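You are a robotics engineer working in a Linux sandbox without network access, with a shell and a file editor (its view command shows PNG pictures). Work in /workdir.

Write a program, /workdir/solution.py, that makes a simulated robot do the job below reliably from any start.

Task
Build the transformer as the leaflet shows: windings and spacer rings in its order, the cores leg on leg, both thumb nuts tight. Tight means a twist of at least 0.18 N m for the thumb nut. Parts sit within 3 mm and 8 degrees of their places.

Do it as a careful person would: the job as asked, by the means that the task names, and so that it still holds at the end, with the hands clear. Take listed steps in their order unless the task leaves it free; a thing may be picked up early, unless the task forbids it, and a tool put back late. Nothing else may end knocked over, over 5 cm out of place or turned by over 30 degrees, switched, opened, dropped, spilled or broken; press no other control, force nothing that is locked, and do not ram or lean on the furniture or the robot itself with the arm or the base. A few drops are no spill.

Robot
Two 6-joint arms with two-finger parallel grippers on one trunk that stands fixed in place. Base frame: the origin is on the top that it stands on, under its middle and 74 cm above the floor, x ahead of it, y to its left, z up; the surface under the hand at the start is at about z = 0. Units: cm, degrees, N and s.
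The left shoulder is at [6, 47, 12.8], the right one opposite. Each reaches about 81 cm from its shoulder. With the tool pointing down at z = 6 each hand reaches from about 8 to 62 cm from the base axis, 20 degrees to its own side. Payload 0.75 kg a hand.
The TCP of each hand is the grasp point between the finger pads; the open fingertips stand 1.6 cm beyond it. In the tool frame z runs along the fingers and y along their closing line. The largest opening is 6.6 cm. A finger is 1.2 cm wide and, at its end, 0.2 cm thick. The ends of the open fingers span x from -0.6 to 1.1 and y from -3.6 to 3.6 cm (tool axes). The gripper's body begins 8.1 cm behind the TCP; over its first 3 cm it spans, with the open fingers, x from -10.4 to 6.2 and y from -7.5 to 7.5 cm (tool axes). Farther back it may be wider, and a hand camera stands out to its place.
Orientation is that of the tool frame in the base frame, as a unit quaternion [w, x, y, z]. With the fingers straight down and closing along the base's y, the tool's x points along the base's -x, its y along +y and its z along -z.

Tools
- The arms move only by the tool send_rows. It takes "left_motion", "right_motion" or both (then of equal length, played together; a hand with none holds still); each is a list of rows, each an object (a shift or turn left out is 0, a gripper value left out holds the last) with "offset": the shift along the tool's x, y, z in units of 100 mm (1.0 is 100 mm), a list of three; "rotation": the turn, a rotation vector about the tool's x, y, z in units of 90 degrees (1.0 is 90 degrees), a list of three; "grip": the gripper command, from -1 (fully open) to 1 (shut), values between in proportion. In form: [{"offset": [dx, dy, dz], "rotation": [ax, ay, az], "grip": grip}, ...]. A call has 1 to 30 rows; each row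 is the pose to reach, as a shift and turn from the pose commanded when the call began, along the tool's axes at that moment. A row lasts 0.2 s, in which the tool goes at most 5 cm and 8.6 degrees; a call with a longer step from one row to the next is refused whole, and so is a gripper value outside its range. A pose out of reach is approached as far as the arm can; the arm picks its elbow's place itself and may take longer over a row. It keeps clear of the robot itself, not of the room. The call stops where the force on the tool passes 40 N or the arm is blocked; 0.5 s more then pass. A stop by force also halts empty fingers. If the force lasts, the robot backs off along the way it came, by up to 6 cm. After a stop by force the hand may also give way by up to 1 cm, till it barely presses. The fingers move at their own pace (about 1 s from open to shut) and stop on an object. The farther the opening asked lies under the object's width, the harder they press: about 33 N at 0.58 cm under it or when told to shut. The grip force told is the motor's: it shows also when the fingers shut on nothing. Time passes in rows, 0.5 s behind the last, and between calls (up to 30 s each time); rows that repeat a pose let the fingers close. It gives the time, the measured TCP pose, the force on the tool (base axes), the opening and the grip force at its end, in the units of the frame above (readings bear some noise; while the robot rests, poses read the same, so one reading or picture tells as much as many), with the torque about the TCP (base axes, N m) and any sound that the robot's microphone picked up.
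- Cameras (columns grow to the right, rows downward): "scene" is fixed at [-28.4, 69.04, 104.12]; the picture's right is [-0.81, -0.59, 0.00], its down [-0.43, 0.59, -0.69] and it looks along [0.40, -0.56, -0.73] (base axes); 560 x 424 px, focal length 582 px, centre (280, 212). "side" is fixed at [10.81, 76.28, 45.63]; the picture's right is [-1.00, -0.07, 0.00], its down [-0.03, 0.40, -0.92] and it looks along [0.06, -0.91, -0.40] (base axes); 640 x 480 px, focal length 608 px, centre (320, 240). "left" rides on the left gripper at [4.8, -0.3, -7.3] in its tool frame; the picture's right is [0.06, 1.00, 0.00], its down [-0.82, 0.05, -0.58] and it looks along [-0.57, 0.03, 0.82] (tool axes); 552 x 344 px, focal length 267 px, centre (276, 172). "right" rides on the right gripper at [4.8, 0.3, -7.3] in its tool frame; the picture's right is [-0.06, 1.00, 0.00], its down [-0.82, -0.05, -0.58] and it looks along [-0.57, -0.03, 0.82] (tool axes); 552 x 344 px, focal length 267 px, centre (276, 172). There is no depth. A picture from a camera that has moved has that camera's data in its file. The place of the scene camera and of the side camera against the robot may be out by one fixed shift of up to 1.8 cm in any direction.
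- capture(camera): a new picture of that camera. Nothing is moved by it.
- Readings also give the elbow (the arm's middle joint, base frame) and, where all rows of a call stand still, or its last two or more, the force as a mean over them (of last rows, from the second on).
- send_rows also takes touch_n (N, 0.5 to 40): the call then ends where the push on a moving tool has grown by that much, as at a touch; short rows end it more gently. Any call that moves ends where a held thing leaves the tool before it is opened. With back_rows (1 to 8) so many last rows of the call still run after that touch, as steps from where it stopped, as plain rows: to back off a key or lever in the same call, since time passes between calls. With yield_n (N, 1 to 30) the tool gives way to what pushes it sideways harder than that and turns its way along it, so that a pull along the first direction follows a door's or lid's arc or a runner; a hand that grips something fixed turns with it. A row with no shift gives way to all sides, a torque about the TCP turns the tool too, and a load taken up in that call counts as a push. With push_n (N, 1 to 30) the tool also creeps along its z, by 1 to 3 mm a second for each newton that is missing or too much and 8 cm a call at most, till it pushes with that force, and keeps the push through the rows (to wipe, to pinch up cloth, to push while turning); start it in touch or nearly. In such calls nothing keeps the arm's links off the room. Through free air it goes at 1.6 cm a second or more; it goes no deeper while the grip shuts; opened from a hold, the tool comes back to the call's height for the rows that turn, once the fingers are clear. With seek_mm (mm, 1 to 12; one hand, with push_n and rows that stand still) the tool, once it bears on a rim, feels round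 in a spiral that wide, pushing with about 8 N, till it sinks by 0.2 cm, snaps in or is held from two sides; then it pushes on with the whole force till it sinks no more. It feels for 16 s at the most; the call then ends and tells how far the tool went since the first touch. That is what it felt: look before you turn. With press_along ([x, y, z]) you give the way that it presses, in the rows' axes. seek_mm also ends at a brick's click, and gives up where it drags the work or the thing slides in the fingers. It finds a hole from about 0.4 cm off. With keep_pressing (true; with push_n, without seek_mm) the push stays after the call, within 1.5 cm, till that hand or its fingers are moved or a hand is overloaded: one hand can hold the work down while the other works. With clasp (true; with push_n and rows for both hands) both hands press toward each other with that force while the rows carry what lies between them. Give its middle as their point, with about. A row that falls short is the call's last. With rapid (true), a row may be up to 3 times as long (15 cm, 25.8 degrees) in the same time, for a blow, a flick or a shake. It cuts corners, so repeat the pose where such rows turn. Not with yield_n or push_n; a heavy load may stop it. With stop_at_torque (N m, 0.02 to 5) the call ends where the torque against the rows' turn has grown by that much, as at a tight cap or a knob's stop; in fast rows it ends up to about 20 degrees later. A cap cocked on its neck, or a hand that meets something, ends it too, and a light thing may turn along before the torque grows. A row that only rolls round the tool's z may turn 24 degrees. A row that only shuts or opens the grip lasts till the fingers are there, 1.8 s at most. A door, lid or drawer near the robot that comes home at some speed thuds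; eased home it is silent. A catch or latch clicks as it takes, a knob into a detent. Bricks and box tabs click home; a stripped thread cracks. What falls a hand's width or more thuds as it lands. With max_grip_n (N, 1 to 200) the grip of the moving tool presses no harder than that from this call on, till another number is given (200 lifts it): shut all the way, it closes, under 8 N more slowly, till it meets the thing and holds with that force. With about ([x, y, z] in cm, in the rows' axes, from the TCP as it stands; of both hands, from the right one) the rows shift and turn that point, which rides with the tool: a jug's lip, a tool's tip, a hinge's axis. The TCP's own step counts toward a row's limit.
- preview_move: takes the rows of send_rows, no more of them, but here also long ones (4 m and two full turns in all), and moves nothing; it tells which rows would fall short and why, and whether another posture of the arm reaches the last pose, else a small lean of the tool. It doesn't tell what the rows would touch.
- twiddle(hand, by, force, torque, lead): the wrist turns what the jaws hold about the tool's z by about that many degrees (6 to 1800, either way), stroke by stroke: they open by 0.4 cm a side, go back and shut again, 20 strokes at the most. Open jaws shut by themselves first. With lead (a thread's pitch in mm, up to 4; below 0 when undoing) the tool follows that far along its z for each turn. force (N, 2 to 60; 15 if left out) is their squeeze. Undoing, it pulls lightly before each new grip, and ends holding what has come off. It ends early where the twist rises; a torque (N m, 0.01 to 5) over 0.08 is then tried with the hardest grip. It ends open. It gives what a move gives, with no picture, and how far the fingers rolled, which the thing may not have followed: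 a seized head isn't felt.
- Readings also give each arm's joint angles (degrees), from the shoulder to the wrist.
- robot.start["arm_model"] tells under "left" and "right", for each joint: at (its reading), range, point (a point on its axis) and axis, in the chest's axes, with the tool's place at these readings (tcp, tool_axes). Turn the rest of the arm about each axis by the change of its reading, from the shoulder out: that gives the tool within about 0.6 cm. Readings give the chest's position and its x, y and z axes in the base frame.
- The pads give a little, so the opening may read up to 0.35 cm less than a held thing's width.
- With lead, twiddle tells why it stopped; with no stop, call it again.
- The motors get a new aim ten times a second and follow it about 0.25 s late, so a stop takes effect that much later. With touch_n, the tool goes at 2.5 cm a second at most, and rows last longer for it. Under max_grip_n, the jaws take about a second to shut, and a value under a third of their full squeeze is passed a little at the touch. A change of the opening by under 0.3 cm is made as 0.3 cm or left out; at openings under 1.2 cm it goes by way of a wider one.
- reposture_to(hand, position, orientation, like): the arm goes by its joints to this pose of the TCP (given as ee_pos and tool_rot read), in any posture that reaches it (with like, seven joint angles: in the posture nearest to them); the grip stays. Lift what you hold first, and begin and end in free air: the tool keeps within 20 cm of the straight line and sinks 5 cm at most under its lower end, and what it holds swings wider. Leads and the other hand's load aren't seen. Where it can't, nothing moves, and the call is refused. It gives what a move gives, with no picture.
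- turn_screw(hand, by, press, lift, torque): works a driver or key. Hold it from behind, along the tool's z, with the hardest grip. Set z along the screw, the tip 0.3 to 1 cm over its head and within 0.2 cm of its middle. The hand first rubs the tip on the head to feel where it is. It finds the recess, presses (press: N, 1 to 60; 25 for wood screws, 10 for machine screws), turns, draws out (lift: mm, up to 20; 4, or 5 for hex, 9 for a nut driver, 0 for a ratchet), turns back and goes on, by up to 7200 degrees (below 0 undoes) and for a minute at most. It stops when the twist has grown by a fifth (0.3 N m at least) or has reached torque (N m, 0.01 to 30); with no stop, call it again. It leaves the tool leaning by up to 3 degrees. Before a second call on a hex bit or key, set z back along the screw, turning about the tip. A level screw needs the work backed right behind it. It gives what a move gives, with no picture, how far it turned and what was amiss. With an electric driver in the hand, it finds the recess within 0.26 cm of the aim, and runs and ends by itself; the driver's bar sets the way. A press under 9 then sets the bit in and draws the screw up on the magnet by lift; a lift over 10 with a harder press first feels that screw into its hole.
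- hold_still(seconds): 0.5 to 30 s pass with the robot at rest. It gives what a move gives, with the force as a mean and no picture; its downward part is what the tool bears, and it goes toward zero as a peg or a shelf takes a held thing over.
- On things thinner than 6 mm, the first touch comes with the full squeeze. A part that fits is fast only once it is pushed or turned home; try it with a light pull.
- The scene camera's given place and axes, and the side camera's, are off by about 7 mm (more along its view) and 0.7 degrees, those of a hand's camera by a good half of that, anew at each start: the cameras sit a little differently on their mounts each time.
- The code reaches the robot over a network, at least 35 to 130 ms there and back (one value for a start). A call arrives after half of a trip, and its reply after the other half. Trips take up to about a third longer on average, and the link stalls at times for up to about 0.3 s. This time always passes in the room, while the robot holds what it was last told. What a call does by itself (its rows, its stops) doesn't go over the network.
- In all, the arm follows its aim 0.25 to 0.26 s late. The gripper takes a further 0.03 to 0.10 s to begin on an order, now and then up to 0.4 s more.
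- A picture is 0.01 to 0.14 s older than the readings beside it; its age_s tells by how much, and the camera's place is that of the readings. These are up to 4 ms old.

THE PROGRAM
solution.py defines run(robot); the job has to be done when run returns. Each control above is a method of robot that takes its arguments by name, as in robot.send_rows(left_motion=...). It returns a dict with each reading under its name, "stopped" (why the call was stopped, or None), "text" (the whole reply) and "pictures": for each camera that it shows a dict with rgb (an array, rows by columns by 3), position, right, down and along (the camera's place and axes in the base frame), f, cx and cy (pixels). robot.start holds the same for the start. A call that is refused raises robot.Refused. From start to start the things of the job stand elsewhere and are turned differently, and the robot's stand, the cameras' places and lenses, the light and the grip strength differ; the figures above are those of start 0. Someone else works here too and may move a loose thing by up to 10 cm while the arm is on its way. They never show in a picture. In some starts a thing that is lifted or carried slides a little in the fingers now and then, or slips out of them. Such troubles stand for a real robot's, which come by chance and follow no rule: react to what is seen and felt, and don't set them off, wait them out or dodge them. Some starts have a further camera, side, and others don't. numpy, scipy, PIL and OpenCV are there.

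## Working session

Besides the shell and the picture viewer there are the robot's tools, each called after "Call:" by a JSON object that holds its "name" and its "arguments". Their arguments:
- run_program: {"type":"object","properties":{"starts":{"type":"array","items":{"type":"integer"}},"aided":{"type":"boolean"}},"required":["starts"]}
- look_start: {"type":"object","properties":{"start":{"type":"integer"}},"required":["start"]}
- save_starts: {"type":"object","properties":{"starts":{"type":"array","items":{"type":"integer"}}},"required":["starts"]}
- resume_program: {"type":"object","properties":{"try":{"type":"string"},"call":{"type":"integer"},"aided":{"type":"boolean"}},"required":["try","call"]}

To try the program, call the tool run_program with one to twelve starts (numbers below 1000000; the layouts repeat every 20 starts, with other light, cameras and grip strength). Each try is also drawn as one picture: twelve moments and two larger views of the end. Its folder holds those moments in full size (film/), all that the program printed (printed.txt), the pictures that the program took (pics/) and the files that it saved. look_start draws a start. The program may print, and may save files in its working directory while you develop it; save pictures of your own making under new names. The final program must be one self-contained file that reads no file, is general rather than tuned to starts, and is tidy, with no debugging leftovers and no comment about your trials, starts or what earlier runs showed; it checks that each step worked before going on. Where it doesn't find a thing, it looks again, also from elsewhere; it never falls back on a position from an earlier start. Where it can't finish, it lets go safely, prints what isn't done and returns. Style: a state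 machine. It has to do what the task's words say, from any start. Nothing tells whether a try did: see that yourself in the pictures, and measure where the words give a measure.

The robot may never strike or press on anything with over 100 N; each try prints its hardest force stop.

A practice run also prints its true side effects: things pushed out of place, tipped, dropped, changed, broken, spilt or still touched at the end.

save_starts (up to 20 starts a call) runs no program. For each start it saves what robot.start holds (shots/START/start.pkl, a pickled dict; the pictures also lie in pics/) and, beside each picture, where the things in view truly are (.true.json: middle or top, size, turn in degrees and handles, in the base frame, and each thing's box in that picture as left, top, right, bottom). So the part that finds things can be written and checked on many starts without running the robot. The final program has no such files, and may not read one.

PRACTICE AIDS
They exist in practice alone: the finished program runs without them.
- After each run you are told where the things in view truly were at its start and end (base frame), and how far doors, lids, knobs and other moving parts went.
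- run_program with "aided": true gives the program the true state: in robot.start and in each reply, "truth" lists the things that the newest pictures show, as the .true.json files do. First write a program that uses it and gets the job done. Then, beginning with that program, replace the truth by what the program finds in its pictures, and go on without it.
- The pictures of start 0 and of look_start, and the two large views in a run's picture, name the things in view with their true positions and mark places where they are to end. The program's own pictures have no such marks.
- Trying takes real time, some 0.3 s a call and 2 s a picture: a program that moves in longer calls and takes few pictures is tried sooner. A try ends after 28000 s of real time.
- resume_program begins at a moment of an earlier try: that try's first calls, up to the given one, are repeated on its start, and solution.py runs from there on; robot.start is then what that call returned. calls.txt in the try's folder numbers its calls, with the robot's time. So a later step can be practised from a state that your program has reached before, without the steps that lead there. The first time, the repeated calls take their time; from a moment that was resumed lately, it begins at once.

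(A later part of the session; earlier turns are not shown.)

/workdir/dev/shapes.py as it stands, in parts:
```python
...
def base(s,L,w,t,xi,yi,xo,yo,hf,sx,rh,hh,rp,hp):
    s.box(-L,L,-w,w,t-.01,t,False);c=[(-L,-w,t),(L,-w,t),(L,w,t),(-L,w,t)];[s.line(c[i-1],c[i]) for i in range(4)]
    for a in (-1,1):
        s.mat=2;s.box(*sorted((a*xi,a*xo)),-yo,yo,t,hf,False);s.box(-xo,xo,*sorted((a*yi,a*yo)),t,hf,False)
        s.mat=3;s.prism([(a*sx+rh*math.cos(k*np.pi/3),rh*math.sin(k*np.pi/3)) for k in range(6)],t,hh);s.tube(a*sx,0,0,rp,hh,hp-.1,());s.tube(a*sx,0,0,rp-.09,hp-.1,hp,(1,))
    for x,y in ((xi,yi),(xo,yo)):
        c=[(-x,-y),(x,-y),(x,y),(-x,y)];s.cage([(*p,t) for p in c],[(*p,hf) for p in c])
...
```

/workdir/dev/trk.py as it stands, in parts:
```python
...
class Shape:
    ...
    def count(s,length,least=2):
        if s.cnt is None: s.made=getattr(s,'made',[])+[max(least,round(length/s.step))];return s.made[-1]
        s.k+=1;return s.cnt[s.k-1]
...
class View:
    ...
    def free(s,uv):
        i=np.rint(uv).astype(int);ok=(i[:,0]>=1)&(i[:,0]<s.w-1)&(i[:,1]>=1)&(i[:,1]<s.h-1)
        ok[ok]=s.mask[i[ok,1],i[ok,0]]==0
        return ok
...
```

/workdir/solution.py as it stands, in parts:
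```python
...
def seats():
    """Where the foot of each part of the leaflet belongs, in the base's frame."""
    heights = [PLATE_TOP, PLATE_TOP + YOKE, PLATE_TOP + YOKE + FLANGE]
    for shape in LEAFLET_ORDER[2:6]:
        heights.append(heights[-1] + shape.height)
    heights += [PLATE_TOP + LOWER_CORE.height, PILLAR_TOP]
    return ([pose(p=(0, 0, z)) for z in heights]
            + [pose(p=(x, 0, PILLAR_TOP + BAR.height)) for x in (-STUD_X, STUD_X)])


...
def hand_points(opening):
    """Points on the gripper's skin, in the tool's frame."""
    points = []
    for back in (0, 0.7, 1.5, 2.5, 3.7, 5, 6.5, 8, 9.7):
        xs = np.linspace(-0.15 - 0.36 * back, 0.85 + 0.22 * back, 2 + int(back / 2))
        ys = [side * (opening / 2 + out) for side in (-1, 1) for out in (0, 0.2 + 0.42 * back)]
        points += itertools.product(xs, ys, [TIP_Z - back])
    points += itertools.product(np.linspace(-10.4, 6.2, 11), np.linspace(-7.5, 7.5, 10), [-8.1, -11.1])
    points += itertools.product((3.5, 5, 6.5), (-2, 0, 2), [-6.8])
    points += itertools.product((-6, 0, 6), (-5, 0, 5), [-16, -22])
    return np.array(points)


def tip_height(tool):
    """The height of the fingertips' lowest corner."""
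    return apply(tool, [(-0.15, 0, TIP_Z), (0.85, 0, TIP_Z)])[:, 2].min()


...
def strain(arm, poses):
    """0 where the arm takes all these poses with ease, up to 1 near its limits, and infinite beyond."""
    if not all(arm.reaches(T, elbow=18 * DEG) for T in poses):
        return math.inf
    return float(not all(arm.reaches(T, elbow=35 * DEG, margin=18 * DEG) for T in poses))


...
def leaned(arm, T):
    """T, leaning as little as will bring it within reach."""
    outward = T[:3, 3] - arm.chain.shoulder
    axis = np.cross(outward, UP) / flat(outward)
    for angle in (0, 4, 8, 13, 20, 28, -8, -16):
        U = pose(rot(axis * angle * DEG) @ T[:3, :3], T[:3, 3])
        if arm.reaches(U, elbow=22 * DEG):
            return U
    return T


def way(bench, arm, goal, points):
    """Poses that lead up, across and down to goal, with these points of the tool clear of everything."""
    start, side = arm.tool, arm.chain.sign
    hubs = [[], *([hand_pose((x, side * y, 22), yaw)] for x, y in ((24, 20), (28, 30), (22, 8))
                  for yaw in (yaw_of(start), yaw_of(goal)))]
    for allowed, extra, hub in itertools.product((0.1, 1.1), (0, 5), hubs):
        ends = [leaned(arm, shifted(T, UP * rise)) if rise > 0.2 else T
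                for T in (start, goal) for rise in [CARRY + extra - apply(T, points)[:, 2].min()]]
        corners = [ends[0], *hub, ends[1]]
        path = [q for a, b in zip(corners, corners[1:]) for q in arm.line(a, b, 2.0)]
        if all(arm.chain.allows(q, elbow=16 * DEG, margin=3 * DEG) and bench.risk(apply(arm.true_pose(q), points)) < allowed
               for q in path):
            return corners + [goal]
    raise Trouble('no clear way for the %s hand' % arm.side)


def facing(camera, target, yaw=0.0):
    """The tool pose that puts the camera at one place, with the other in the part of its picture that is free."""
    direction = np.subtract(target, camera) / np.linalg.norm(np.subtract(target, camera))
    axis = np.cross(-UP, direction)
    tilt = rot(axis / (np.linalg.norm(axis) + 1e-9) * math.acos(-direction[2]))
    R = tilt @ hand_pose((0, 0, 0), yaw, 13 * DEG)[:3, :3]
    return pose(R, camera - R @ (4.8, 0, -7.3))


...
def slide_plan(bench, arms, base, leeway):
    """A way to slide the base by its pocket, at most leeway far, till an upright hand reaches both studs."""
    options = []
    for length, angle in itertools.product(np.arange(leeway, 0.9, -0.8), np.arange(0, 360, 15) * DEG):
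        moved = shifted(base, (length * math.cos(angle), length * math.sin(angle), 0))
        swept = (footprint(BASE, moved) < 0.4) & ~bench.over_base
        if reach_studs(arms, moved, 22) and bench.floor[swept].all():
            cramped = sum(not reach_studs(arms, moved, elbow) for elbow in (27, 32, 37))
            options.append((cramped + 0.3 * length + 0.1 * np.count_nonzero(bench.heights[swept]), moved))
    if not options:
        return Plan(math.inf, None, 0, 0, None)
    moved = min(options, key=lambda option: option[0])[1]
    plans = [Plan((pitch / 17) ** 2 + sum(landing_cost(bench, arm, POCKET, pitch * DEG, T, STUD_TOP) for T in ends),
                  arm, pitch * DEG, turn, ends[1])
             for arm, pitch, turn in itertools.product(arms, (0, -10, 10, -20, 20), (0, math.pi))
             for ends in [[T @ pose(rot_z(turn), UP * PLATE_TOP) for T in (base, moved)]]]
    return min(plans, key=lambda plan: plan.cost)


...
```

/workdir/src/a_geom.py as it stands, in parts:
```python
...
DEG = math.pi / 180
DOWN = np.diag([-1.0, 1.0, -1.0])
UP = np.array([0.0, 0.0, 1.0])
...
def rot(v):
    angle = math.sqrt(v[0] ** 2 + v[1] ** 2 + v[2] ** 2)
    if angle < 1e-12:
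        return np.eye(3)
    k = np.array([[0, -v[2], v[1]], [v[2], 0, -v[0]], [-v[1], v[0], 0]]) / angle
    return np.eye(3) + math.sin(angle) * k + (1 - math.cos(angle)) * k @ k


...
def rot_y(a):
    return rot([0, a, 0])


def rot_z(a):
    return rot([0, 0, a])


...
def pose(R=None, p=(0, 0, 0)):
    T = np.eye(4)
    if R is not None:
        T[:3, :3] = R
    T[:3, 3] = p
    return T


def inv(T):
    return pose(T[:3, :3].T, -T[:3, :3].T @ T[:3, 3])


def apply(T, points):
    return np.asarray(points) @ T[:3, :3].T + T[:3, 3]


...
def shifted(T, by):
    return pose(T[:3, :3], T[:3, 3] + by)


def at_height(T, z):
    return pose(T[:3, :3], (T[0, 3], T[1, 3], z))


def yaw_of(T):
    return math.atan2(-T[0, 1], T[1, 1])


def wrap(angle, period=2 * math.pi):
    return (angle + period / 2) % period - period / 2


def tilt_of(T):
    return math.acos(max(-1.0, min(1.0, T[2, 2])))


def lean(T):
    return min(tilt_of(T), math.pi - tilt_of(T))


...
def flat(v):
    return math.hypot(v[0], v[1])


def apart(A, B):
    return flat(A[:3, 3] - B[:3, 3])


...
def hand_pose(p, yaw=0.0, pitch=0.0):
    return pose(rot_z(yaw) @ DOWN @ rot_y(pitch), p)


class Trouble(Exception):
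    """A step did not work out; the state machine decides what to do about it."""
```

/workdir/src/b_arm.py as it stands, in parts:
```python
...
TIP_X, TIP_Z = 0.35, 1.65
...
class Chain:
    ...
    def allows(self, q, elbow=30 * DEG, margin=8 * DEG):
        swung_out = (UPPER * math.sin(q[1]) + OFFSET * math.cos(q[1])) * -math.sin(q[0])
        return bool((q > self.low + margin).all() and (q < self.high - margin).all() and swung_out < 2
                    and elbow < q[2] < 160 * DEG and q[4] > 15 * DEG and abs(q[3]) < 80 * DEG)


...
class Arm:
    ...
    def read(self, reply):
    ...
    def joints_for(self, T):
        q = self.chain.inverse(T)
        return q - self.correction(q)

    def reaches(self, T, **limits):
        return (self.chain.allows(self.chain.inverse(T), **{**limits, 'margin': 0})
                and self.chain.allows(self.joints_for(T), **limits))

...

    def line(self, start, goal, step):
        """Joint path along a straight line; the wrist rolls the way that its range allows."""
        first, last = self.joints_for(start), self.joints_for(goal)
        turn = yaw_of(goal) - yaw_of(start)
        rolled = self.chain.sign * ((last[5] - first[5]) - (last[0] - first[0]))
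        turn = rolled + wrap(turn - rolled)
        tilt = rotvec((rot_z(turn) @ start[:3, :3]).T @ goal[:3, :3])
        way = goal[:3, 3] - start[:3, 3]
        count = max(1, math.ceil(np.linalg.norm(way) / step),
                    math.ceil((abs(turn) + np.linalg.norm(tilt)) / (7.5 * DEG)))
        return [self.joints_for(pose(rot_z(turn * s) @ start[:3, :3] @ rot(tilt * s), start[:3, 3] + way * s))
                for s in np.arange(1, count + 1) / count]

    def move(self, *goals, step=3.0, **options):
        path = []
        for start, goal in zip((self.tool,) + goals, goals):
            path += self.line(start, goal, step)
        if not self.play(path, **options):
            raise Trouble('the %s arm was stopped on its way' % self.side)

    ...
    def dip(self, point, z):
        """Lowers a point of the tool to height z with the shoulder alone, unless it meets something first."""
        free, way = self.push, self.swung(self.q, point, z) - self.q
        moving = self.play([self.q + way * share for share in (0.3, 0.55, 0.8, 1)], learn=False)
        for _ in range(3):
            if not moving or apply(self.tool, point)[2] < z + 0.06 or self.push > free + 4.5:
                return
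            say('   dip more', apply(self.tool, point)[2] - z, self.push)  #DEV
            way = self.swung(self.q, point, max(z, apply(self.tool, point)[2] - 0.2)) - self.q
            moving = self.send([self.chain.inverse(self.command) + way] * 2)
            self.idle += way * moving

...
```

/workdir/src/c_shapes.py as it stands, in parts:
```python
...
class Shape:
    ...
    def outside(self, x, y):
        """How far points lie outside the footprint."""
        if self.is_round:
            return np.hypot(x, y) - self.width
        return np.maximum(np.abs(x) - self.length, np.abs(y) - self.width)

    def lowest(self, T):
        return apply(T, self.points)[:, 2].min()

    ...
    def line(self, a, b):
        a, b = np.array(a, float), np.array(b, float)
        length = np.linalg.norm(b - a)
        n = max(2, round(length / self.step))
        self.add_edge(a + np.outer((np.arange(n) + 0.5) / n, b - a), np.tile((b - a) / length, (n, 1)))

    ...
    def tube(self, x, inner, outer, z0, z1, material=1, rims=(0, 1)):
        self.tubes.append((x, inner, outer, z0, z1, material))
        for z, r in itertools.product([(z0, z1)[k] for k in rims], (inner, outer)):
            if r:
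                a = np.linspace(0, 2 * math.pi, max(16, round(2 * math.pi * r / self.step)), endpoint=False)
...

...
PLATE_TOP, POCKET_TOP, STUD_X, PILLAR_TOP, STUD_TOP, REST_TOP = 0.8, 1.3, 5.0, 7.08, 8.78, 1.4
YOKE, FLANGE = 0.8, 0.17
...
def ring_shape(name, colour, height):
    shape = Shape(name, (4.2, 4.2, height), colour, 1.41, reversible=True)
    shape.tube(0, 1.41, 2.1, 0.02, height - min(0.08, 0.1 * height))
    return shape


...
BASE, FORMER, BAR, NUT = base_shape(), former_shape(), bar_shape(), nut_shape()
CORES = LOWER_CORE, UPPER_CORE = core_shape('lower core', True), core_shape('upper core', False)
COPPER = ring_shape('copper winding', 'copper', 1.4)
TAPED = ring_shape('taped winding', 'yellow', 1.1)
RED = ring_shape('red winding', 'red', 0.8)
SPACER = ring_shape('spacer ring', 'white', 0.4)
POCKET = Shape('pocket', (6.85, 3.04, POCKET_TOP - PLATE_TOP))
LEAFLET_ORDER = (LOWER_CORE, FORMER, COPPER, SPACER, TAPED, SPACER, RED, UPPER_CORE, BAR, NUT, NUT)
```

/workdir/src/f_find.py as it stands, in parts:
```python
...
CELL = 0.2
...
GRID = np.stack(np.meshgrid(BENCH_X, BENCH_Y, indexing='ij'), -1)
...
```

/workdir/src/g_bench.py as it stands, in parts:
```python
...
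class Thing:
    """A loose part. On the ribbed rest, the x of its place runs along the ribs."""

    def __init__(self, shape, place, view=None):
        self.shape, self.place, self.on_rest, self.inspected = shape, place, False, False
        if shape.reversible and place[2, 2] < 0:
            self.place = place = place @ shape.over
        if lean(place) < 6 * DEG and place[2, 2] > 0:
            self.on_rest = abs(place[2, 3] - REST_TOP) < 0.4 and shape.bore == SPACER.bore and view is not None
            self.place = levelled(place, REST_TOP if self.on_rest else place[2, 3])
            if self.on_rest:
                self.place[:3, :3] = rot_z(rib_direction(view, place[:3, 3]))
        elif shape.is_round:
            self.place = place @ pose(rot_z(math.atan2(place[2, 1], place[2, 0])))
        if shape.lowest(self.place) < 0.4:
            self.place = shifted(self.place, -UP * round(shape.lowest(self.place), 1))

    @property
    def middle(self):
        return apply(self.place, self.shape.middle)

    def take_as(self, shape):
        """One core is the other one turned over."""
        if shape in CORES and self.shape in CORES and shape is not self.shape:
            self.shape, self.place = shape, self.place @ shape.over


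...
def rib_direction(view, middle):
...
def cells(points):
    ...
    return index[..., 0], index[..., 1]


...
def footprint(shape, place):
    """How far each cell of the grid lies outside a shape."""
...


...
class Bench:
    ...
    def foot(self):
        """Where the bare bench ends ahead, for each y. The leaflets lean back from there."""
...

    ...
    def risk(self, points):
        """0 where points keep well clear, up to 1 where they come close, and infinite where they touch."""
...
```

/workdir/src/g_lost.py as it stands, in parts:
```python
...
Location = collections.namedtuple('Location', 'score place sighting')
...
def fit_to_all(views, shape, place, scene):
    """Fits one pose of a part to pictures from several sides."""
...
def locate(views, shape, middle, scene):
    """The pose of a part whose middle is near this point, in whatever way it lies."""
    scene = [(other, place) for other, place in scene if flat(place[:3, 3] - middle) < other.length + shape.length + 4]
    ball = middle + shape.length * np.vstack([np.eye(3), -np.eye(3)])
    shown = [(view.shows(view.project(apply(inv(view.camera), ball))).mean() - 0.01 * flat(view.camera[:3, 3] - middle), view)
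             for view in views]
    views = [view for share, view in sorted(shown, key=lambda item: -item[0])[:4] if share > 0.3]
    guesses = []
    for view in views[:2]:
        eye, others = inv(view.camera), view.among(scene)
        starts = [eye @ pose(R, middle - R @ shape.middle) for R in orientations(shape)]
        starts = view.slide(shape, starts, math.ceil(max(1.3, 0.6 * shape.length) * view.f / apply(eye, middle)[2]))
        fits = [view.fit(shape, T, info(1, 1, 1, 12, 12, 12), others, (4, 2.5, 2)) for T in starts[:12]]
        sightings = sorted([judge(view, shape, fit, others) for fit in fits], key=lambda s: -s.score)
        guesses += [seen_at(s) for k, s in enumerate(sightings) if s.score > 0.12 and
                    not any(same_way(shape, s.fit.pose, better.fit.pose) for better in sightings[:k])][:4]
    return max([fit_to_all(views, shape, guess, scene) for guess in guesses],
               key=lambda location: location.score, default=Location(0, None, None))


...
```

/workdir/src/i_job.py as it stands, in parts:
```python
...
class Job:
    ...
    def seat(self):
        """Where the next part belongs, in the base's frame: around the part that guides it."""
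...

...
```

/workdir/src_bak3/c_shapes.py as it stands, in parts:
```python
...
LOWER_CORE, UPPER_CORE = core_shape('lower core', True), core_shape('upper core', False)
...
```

```bash
cd /workdir && export OMP_NUM_THREADS=1 && python3 - <<'E'
def sub(f,a,b):
    s=open(f).read();assert s.count(a)==1,(f,a,s.count(a));open(f,'w').write(s.replace(a,b))
f='src/g_bench.py'
s=open(f).read()
a=s.index("        self.shape, self.place, self.on_rest, self.inspected");b=s.index("    @property\n    def middle")
s=s[:a]+'''        self.shape, self.on_rest, self.inspected = shape, False, False
        if shape.reversible and place[2, 2] < 0:
            place = place @ shape.over
        if lean(place) < 6 * DEG:
            self.on_rest = abs(place[2, 3] - REST_TOP) < 0.4 and shape.bore == SPACER.bore and view is not None
            yaw = rib_direction(view, place[:3, 3]) if self.on_rest else yaw_of(place)
            place = pose(rot_z(yaw) @ (np.eye(3) if place[2, 2] > 0 else DOWN), place[:3, 3])
        elif shape.is_round:
            place = place @ pose(rot_z(math.atan2(place[2, 1], place[2, 0])))
        gap = shape.lowest(place) - REST_TOP * self.on_rest
        self.place = shifted(place, -UP * gap * (gap < 0.4))

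'''+s[b:]
open(f,'w').write(s)
sub('src/c_shapes.py',"shape.tube(0, 1.41, 2.1, 0.02, height","shape.tube(0, 1.41, 2.1, 0, height")
sub('src/g_lost.py','''    return max([fit_to_all(views, shape, guess, scene) for guess in guesses],
               key=lambda location: location.score, default=Location(0, None, None))
''','''    twins = [apply(place, other.middle) for other, place in scene if other.colour == shape.colour]
    found = [fit_to_all(views, shape, guess, scene) for guess in guesses]
    return max([location for location in found
                if all(np.linalg.norm(apply(location.place, shape.middle) - twin) > 1 for twin in twins)],
               key=lambda location: location.score, default=Location(0, None, None))
''')
E
cat > src/h_plan.py <<'E'


# ---------------------------------------------------------------- planning grasps

LOOK_BACK = 6.0
# How wide a part is in the fingers, how far over its foot their tips take it and may come once it is
# seated, how high its foot is over the bench where it first meets its guide, and from how many degrees
# it falls back on its foot.
Hold = collections.namedtuple('Hold', 'width tip lowest entry topple')
HOLDS = {LOWER_CORE: Hold(2.16, 1.5, 0.5, POCKET_TOP, 20), FORMER: Hold(2.72, 2.6, FLANGE, 3.76, 25),
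         COPPER: Hold(4.2, 0.35, 0, 6.0, 50), TAPED: Hold(4.2, 0.25, 0, 6.0, 50), RED: Hold(4.2, 0.1, 0, 6.0, 50),
         SPACER: Hold(4.2, -0.15, 0, 6.0, 50), UPPER_CORE: Hold(2.19, 2.38, 2.1, 5.88, 12),
         BAR: Hold(1.96, 0.25, 0, STUD_TOP, 12), NUT: Hold(2.5, 0.4, 0, STUD_TOP, 12),
         POCKET: Hold(3.04, 0.08, 0, STUD_TOP, 0)}
GENTLE = (0, -10, 10, -20, 20, -30, 30)
STEEP = tuple(side * pitch for pitch in (38, 45, 52, 60, 75, 90, 105, 128, 135, 142) for side in (-1, 1)) + (180,)
# Turn takes the thing's frame to one in which it looks the same, and hold is the tool in that frame.
Grip = collections.namedtuple('Grip', 'cost arm turn hold width opening')
Plan = collections.namedtuple('Plan', 'cost grip landing direct')
NO_PLAN = Plan(math.inf, None, None, False)


def cheapest(options, default=NO_PLAN):
    return min([default, *options], key=lambda option: option.cost)


def seats():
    """Where the foot of each part of the leaflet belongs, in the base's frame."""
    heights = [PLATE_TOP, PLATE_TOP + YOKE, PLATE_TOP + YOKE + FLANGE]
    for shape in LEAFLET_ORDER[2:6]:
        heights.append(heights[-1] + shape.height)
    heights += [PLATE_TOP + LOWER_CORE.height, PILLAR_TOP]
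    return ([pose(p=(0, 0, z)) for z in heights]
            + [pose(p=(x, 0, PILLAR_TOP + BAR.height)) for x in (-STUD_X, STUD_X)])


@functools.lru_cache(None)
def grasp(shape, pitch, lengthwise=False):
    """The tool in the frame of a part, pitched by so many degrees; the fingers close along the part's y or x."""
    T = hand_pose((0, 0, 0), lengthwise * math.pi / 2, pitch * DEG)
    pad = (0.0 if shape is NUT and not pitch else TIP_X, 0, TIP_Z - 0.3)
    return shifted(T, (shape.middle if lengthwise else UP * (HOLDS[shape].tip + 0.3)) - T[:3, :3] @ pad)


def pitch_of(hold):
    return math.atan2(hold[2, 0], -hold[2, 2])


@functools.lru_cache(None)
def hand_points(opening):
    """Points on the gripper's skin, in the tool's frame."""
    points = []
    for back in (0, 0.7, 1.5, 2.5, 3.7, 5, 6.5, 8, 9.7):
        xs = np.linspace(-0.15 - 0.36 * back, 0.85 + 0.22 * back, 2 + int(back / 2))
        ys = [side * (opening / 2 + out) for side in (-1, 1) for out in (0, 0.2 + 0.42 * back)]
        points += itertools.product(xs, ys, [TIP_Z - back])
    points += itertools.product(np.linspace(-10.4, 6.2, 17), np.linspace(-7.5, 7.5, 16), [-8.1])
    points += itertools.product(np.linspace(-10.4, 6.2, 9), np.linspace(-7.5, 7.5, 8), [-11.1])
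    points += itertools.product((3.5, 5, 6.5), (-2, -1, 0, 1, 2), [-6.8])
    points += itertools.product((-6, 0, 6), (-5, 0, 5), [-16, -22])
    return np.array(points)


def tip_height(tool):
    """The height of the fingertips' lowest corner."""
    return apply(tool, [(-0.15, 0, TIP_Z), (0.85, 0, TIP_Z)])[:, 2].min()


def body_points(shape):
    box = np.array(list(itertools.product(np.linspace(-1, 1, 9) * shape.length, np.linspace(-1, 1, 5) * shape.width,
                                          (0, shape.height))))
    return box[shape.outside(box[:, 0], box[:, 1]) < 0.3]


def turns_of(thing):
    """The turns of a thing's frame that leave it looking the same, and the ribs of the rest clear of the fingers."""
    shape = thing.shape
    spins = (0, -12, 12, -24, 24, 180, 168, 192, 156, 204) if thing.on_rest else range(0, 360, 15 if shape.is_round else 180)
    overs = [np.eye(4)] + [shape.over] * (shape.reversible and lean(thing.place) > 45 * DEG)
    return [over @ pose(rot_z(spin * DEG)) for over in overs for spin in spins]


def strain(arm, poses):
    """0 where the arm takes all these poses with ease, up to 1 near its limits, and infinite beyond."""
    if not all(arm.reaches(T, elbow=18 * DEG) for T in poses):
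        return math.inf
    return float(not all(arm.reaches(T, elbow=35 * DEG, margin=18 * DEG) for T in poses))


def backed(T, by):
    return T @ pose(p=(0, 0, -by))


def reach_cost(bench, arm, T, opening):
    """Cost of bringing the open fingers to a pose near the bench, and of looking at it from farther back."""
    cost = strain(arm, [T, backed(T, LOOK_BACK)])
    if cost < math.inf:
        points = apply(T, hand_points(opening))
        if points[hand_points(opening)[:, 2] < -6.5, 2].min() < 0.9 or points[:, 2].min() < -0.1:
            return math.inf
        cost += 2 * bench.risk(points) + bench.risk(apply(backed(T, LOOK_BACK), hand_points(opening)))
        cost += 0.05 * abs(arm.joints_for(T)[5])
    return cost


def grips(bench, arms, thing, pitches):
    """The best way to take a thing for each hand and each pitch."""
    shape, found = thing.shape, []
    support = -math.inf if thing.on_rest else shape.lowest(thing.place)
    ways = [False] + [True] * (shape in CORES and tilt_of(thing.place) > 25 * DEG)
    turns = [(turn, thing.place @ turn) for turn in turns_of(thing)]
    for pitch, lengthwise in itertools.product(pitches, ways):
        width, options = 2 * shape.length if lengthwise else HOLDS[shape].width, []
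        for turn, place in turns:
            T = place @ grasp(shape, pitch, lengthwise)
            rise = max(0.0, support + 0.08 + 0.2 * math.sin(lean(T)) - tip_height(T))
            if tilt_of(T) < 130 * DEG or abs(T[2, 1]) > 0.45 or rise > 0.62:
                continue
            T = shifted(T, UP * rise)
            toll = 4 * abs(T[2, 1]) + rise + (lean(T) / (32 * DEG)) ** 2 + abs(wrap(yaw_of(turn), math.pi)) * thing.on_rest
            for arm in arms:
                for play, extra in ((2.2, 0), (1.0, 1.2)):
                    opening = min(6.6, round(width + play, 1))
                    options.append(Grip(toll + extra + reach_cost(bench, arm, T, opening), arm, turn, inv(place) @ T, width, opening))
                    if options[-1].cost < toll + 1.2:
                        break
        found += [cheapest([grip for grip in options if grip.arm is arm]) for arm in arms]
    return sorted([grip for grip in found if grip.cost < math.inf], key=lambda grip: grip.cost)


def landing_cost(bench, arm, hold, landing, entry):
    """Cost of lowering a part from the height entry to the pose landing on the base."""
    cost = strain(arm, [landing @ hold, at_height(landing, entry + 1) @ hold])
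    if cost < math.inf:
        points = apply(landing @ hold, hand_points(6.6))
        wrist = points[hand_points(6.6)[:, 2] < -6.5]
        cost += 2 * bench.risk(points[~bench.over_base[cells(points)]]) + 0.05 * abs(arm.joints_for(landing @ hold)[5])
        cost += 3 * (bench.over_studs[cells(wrist)] & (wrist[:, 2] < STUD_TOP + 0.5)).any()
    return cost


def direct_plan(bench, shape, options, seat):
    """The best of these grips for taking a part straight to its seat."""
    skews = range(-90, 90, 15) if shape is NUT else (0, -20, 20, -35, 35) if shape.is_round else (0,)
    landings = [(abs(skew) / 25 * (shape is not NUT), seat @ pose(rot_z((half + skew) * DEG)))
                for skew in skews for half in (0, 180)]
    best = NO_PLAN
    for grip in options:
        cost = grip.cost + (pitch_of(grip.hold) / (20 * DEG)) ** 2
        if cost < best.cost and grip.width == HOLDS[shape].width and tilt_of(grip.hold) > (177 if shape is NUT else 148) * DEG:
            best = cheapest([Plan(cost + toll + landing_cost(bench, grip.arm, grip.hold, T, HOLDS[shape].entry), grip, T, True)
                             for toll, T in landings], best)
    return best


def quarters(shape, place):
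    """How many quarter turns a part is from standing upright."""
    return round((lean(place) if shape.reversible else tilt_of(place)) / (90 * DEG))


def onward_cost(bench, arms, thing, seat):
    """What it costs to go on from where a thing lies: to its seat, or else by a quarter turn towards upright."""
    turns = quarters(thing.shape, thing.place)
    if not turns:
        return direct_plan(bench, thing.shape, grips(bench, arms, thing, (0,) if thing.shape is NUT else GENTLE), seat).cost
    pitches = [side * (90 * turns - pitch) for pitch in (45, 38) for side in (-1, 1)]
    return 8 * turns + cheapest(grips(bench, arms, thing, pitches)).cost


def lies(shape, grip):
    """How a part can be turned about the closing line when it is let go, how it then comes to rest, and the cost."""
    falls = [(fall, 0, fall / 15) for fall in (0, 6, 12, 20, 35, 50) if fall <= HOLDS[shape].topple]
    if shape.is_round or grip.width > HOLDS[shape].width:
        side = 100 if shape is FORMER else 90
        falls += [(side, side, 0), (side + 7, side, 0.5), (180, 180, 0)]
    return [(way * lie * DEG, way * rest * DEG, cost) for lie, rest, cost in falls for way in (1, -1)[:1 + (lie % 180 > 0)]]


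def relay_plan(bench, arms, thing, options, seat):
    """A way to put a thing down on bare bench, upright or nearer to it, from where it can be taken on."""
    shape, best = thing.shape, NO_PLAN
    room = cv2.distanceTransform((bench.heights == 0).astype(np.uint8), cv2.DIST_L2, 5) * CELL
    spots = GRID[::15, ::15][room[::15, ::15] > shape.length + 2.8]
    spots = sorted(spots, key=lambda p: flat(p - (22, 0)) + 0.3 * flat(p - seat[:2, 3]) + 0.2 * flat(p - thing.place[:2, 3]))
    moves = [(grip.cost + cost + ((lie + pitch_of(grip.hold)) / (32 * DEG)) ** 2, grip, lie, rest)
             for grip in options for lie, rest, cost in lies(shape, grip) if abs(lie + pitch_of(grip.hold)) < 48 * DEG]
    moves.sort(key=lambda move: move[0] + 8 * abs(move[3]) / (90 * DEG))

    def lying(spot, yaw, lie, grip):
        place = pose(rot_z(yaw) @ rot_y(lie) @ rot_z(yaw_of(grip.hold)).T)
        return shifted(place, np.r_[spot - apply(place, shape.middle)[:2], -shape.lowest(place)])

    for rank, spot in enumerate(spots[:60]):
        onward, toll = {}, 2 + 0.05 * rank
        for (cost, grip, lie, rest), yaw in itertools.product(moves[:8], np.arange(0, 360, 45) * DEG):
            if cost + toll + 8 * abs(rest) / (90 * DEG) < best.cost - 0.3:
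                landing, moved = lying(spot, yaw, lie, grip), Thing(shape, lying(spot, yaw, rest, grip))
                T = landing @ grip.hold
                cost += toll + reach_cost(bench, grip.arm, shifted(T, UP * max(0.0, 0.1 - tip_height(T))), grip.opening)
                if cost < best.cost:
                    key = (moved.place[:, 2] if shape.is_round else np.abs(moved.place[:, 0] + moved.place[1::-1, 0].sum())).round(1).tobytes()
                    key = moved.place[:3, 2 * shape.is_round:3].round(1).tobytes()
                    if key not in onward:
                        onward[key] = onward_cost(bench, arms, moved, seat)
                    best = cheapest([Plan(cost + onward[key], grip, landing, False)], best)
    return best


def best_plan(bench, arms, thing, seat):
    upright = tilt_of(thing.place) < 5 * DEG
    options = grips(bench, arms, thing, GENTLE if upright else GENTLE + STEEP)
    plan = direct_plan(bench, thing.shape, options, seat)
    if plan.cost < 3.5:
        return plan
    if upright:
        options += grips(bench, arms, thing, STEEP[:4])
    return cheapest([relay_plan(bench, arms, thing, options, seat)], plan)


def reach_studs(arms, base, elbow):
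    tops = [hand_pose(apply(base, (x, 0, STUD_TOP + 3.2))) for x in (-STUD_X, STUD_X)]
    return all(any(arm.reaches(T, elbow=elbow * DEG) for arm in arms) for T in tops)


def slide_plan(bench, arms, base, leeway):
    """A way to slide the base by its pocket, at most leeway far, till an upright hand reaches both studs."""
    options = []
    for length, angle in itertools.product(np.arange(leeway, 0.9, -0.8), np.arange(0, 360, 15) * DEG):
        moved = shifted(base, (length * math.cos(angle), length * math.sin(angle), 0))
        swept = (footprint(BASE, moved) < 0.4) & ~bench.over_base
        if reach_studs(arms, moved, 22) and bench.floor[swept].all():
            cramped = sum(not reach_studs(arms, moved, elbow) for elbow in (27, 32, 37))
            options.append((cramped + 0.3 * length + 0.1 * np.count_nonzero(bench.heights[swept]), moved))
    if not options:
        return NO_PLAN
    moved, width = min(options, key=lambda option: option[0])[1], HOLDS[POCKET].width
    return cheapest(Plan((pitch / 17) ** 2 + sum(landing_cost(bench, arm, hold, T @ turn, STUD_TOP) for T in (base, moved)),
                         Grip(0, arm, turn, hold, width, width + 2.2), moved, False)
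                    for arm, pitch, half in itertools.product(arms, GENTLE[:5], (0, math.pi))
                    for turn, hold in [(pose(rot_z(half), UP * PLATE_TOP), grasp(POCKET, pitch))])


# ---------------------------------------------------------------- planning ways

HIGH, LOW, HEADROOM = 10.8, 2.5, 1.3


def leaned(arm, T):
    """T, leaning as little as will bring it within reach."""
    outward = T[:3, 3] - arm.chain.shoulder
    axis = np.cross(outward, UP) / flat(outward)
    for angle in (0, 2, 4, 6, 9, 13, 20, 28, -8, -16):
        U = pose(rot(axis * angle * DEG) @ T[:3, :3], T[:3, 3])
        if arm.reaches(U, elbow=20 * DEG):
            return U
    return T


def cleared(bench, T, points, floor):
    """T at the least height at which these points of the tool are above floor and well over everything."""
    points, far = apply(T, points), points[:, 2] < -3
    tops = np.where(far, bench.loose[cells(points)], bench.near[cells(points)])
    return shifted(T, UP * (np.maximum(tops + HEADROOM, floor) - points[:, 2]).max())


def way(bench, arm, goal, points, floor):
    """Poses that lead up, across and down to goal, with these points of the tool clear of everything.

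    The way keeps as near to the height floor as it can, and goes round what is tall where that is short.
    """
    start, side, options = arm.tool, arm.chain.sign, []
    hubs = [hand_pose((x, side * y, 0), yaw) for x, y in ((24, 20), (28, 30), (22, 8)) for yaw in (yaw_of(start), yaw_of(goal))]
    hubs += [shifted(goal, rot_z(yaw_of(goal)) @ (0, aside, 0)) for aside in (-7.5, 7.5)]
    for corners in [(start, goal)] + [(start, hub, goal) for hub in hubs]:
        legs = [[a] + arm.line(a, b, 1.8, 6 * DEG) for a, b in zip(corners, corners[1:])]
        path = [cleared(bench, T, points, floor) for leg in legs for T in leg]
        along = np.cumsum([0] + [apart(A, B) + 0.3 for A, B in zip(path, path[1:])])
        heights = np.array([T[2, 3] for T in path])
        if heights.max() > max(start[2, 3], goal[2, 3], floor + 14) + 3:
            continue
        slopes = [start[2, 3] - 0.6 * along, goal[2, 3] - 0.6 * (along[-1] - along)]
        slopes += [z - 1.5 * np.maximum(np.abs(along - at) - 2.2, 0) for at, z in zip(along, heights)]
        path = [leaned(arm, at_height(T, z)) for T, z in zip(path, np.max(slopes, axis=0))]
        unfit = sum(not arm.chain.allows(arm.joints_for(T), elbow=15 * DEG, margin=3 * DEG) for T in path[2:])
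        lows = np.array([apply(T, points)[:, 2].min() for T in path])
        options.append((np.diff(along) @ (2 + lows[1:] - floor) + 500 * unfit, unfit, path))
    if min(options, key=lambda option: option[0], default=(0, math.inf))[1] > 3:
        raise Trouble('no clear way for the %s hand' % arm.side)
    return min(options, key=lambda option: option[0])[2]


def facing(camera, target, yaw=0.0):
    """The tool pose that puts the camera at one place, with the other in the part of its picture that is free."""
    direction = np.subtract(target, camera) / np.linalg.norm(np.subtract(target, camera))
    axis = np.cross(-UP, direction)
    tilt = rot(axis / (np.linalg.norm(axis) + 1e-9) * math.acos(-direction[2]))
    R = tilt @ hand_pose((0, 0, 0), yaw, 13 * DEG)[:3, :3]
    return pose(R, camera - R @ (4.8, 0, -7.3))


def outlooks(bench, arm, target, manners, height):
    """Tool poses that show target: each turned, drawn back and aside, and aimed beyond it as its manner says."""
    outward = (target - arm.chain.shoulder) * (1, 1, 0) / flat(target - arm.chain.shoulder)
    places = np.array(list(itertools.product(np.arange(-20, 44, 4), np.arange(-12, 13, 4), np.arange(height, 29, 3))))
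    for turn, back, aside, beyond in manners:
        for at in sorted(places, key=lambda at: np.abs(at - (back, aside, height)) @ (1, 1.1, 1))[:150]:
            T = facing(target + at @ [-outward, np.cross(UP, outward), UP], target + outward * beyond,
                       math.atan2(outward[1], outward[0]) + turn * DEG)
            if strain(arm, [T]) == 0 and bench.risk(apply(shifted(T, -2 * UP), hand_points(6.6))) == 0:
                yield T
                break


def parking(arm):
    return hand_pose((34, 40 * arm.chain.sign, 26))
E
python3 - <<'E'
def sub(f,a,b):
    s=open(f).read();assert s.count(a)==1,(f,a,s.count(a));open(f,'w').write(s.replace(a,b))
sub('/workdir/src/h_plan.py','''                    key = (moved.place[:, 2] if shape.is_round else np.abs(moved.place[:, 0] + moved.place[1::-1, 0].sum())).round(1).tobytes()
                    key = moved.place[:3, 2 * shape.is_round:3].round(1).tobytes()
''','''                    key = tuple(moved.place[:3, 2 * shape.is_round:3].round(1).flat)
''')
f='/workdir/src/b_arm.py'
sub(f,'''    def line(self, start, goal, step):
        """Joint path along a straight line; the wrist rolls the way that its range allows."""''','''    def line(self, start, goal, step, swing=7.5 * DEG):
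        """Poses along a straight line; the wrist rolls the way that its range allows."""''')
sub(f,'''                    math.ceil((abs(turn) + np.linalg.norm(tilt)) / (7.5 * DEG)))
        return [self.joints_for(pose(rot_z(turn * s) @ start[:3, :3] @ rot(tilt * s), start[:3, 3] + way * s))
                for s in np.arange(1, count + 1) / count]
''','''                    math.ceil((abs(turn) + np.linalg.norm(tilt)) / swing))
        return [pose(rot_z(turn * s) @ start[:3, :3] @ rot(tilt * s), start[:3, 3] + way * s)
                for s in np.arange(1, count + 1) / count]
''')
sub(f,'''        path = []
        for start, goal in zip((self.tool,) + goals, goals):
            path += self.line(start, goal, step)
        if not''','''        path = [self.joints_for(T) for start, goal in zip((self.tool,) + goals, goals) for T in self.line(start, goal, step)]
        if not''')
sub(f,"self.push > free + 4.5:","self.push > min(free + 4.5, 12):")
E
```

```text
(no output)
```

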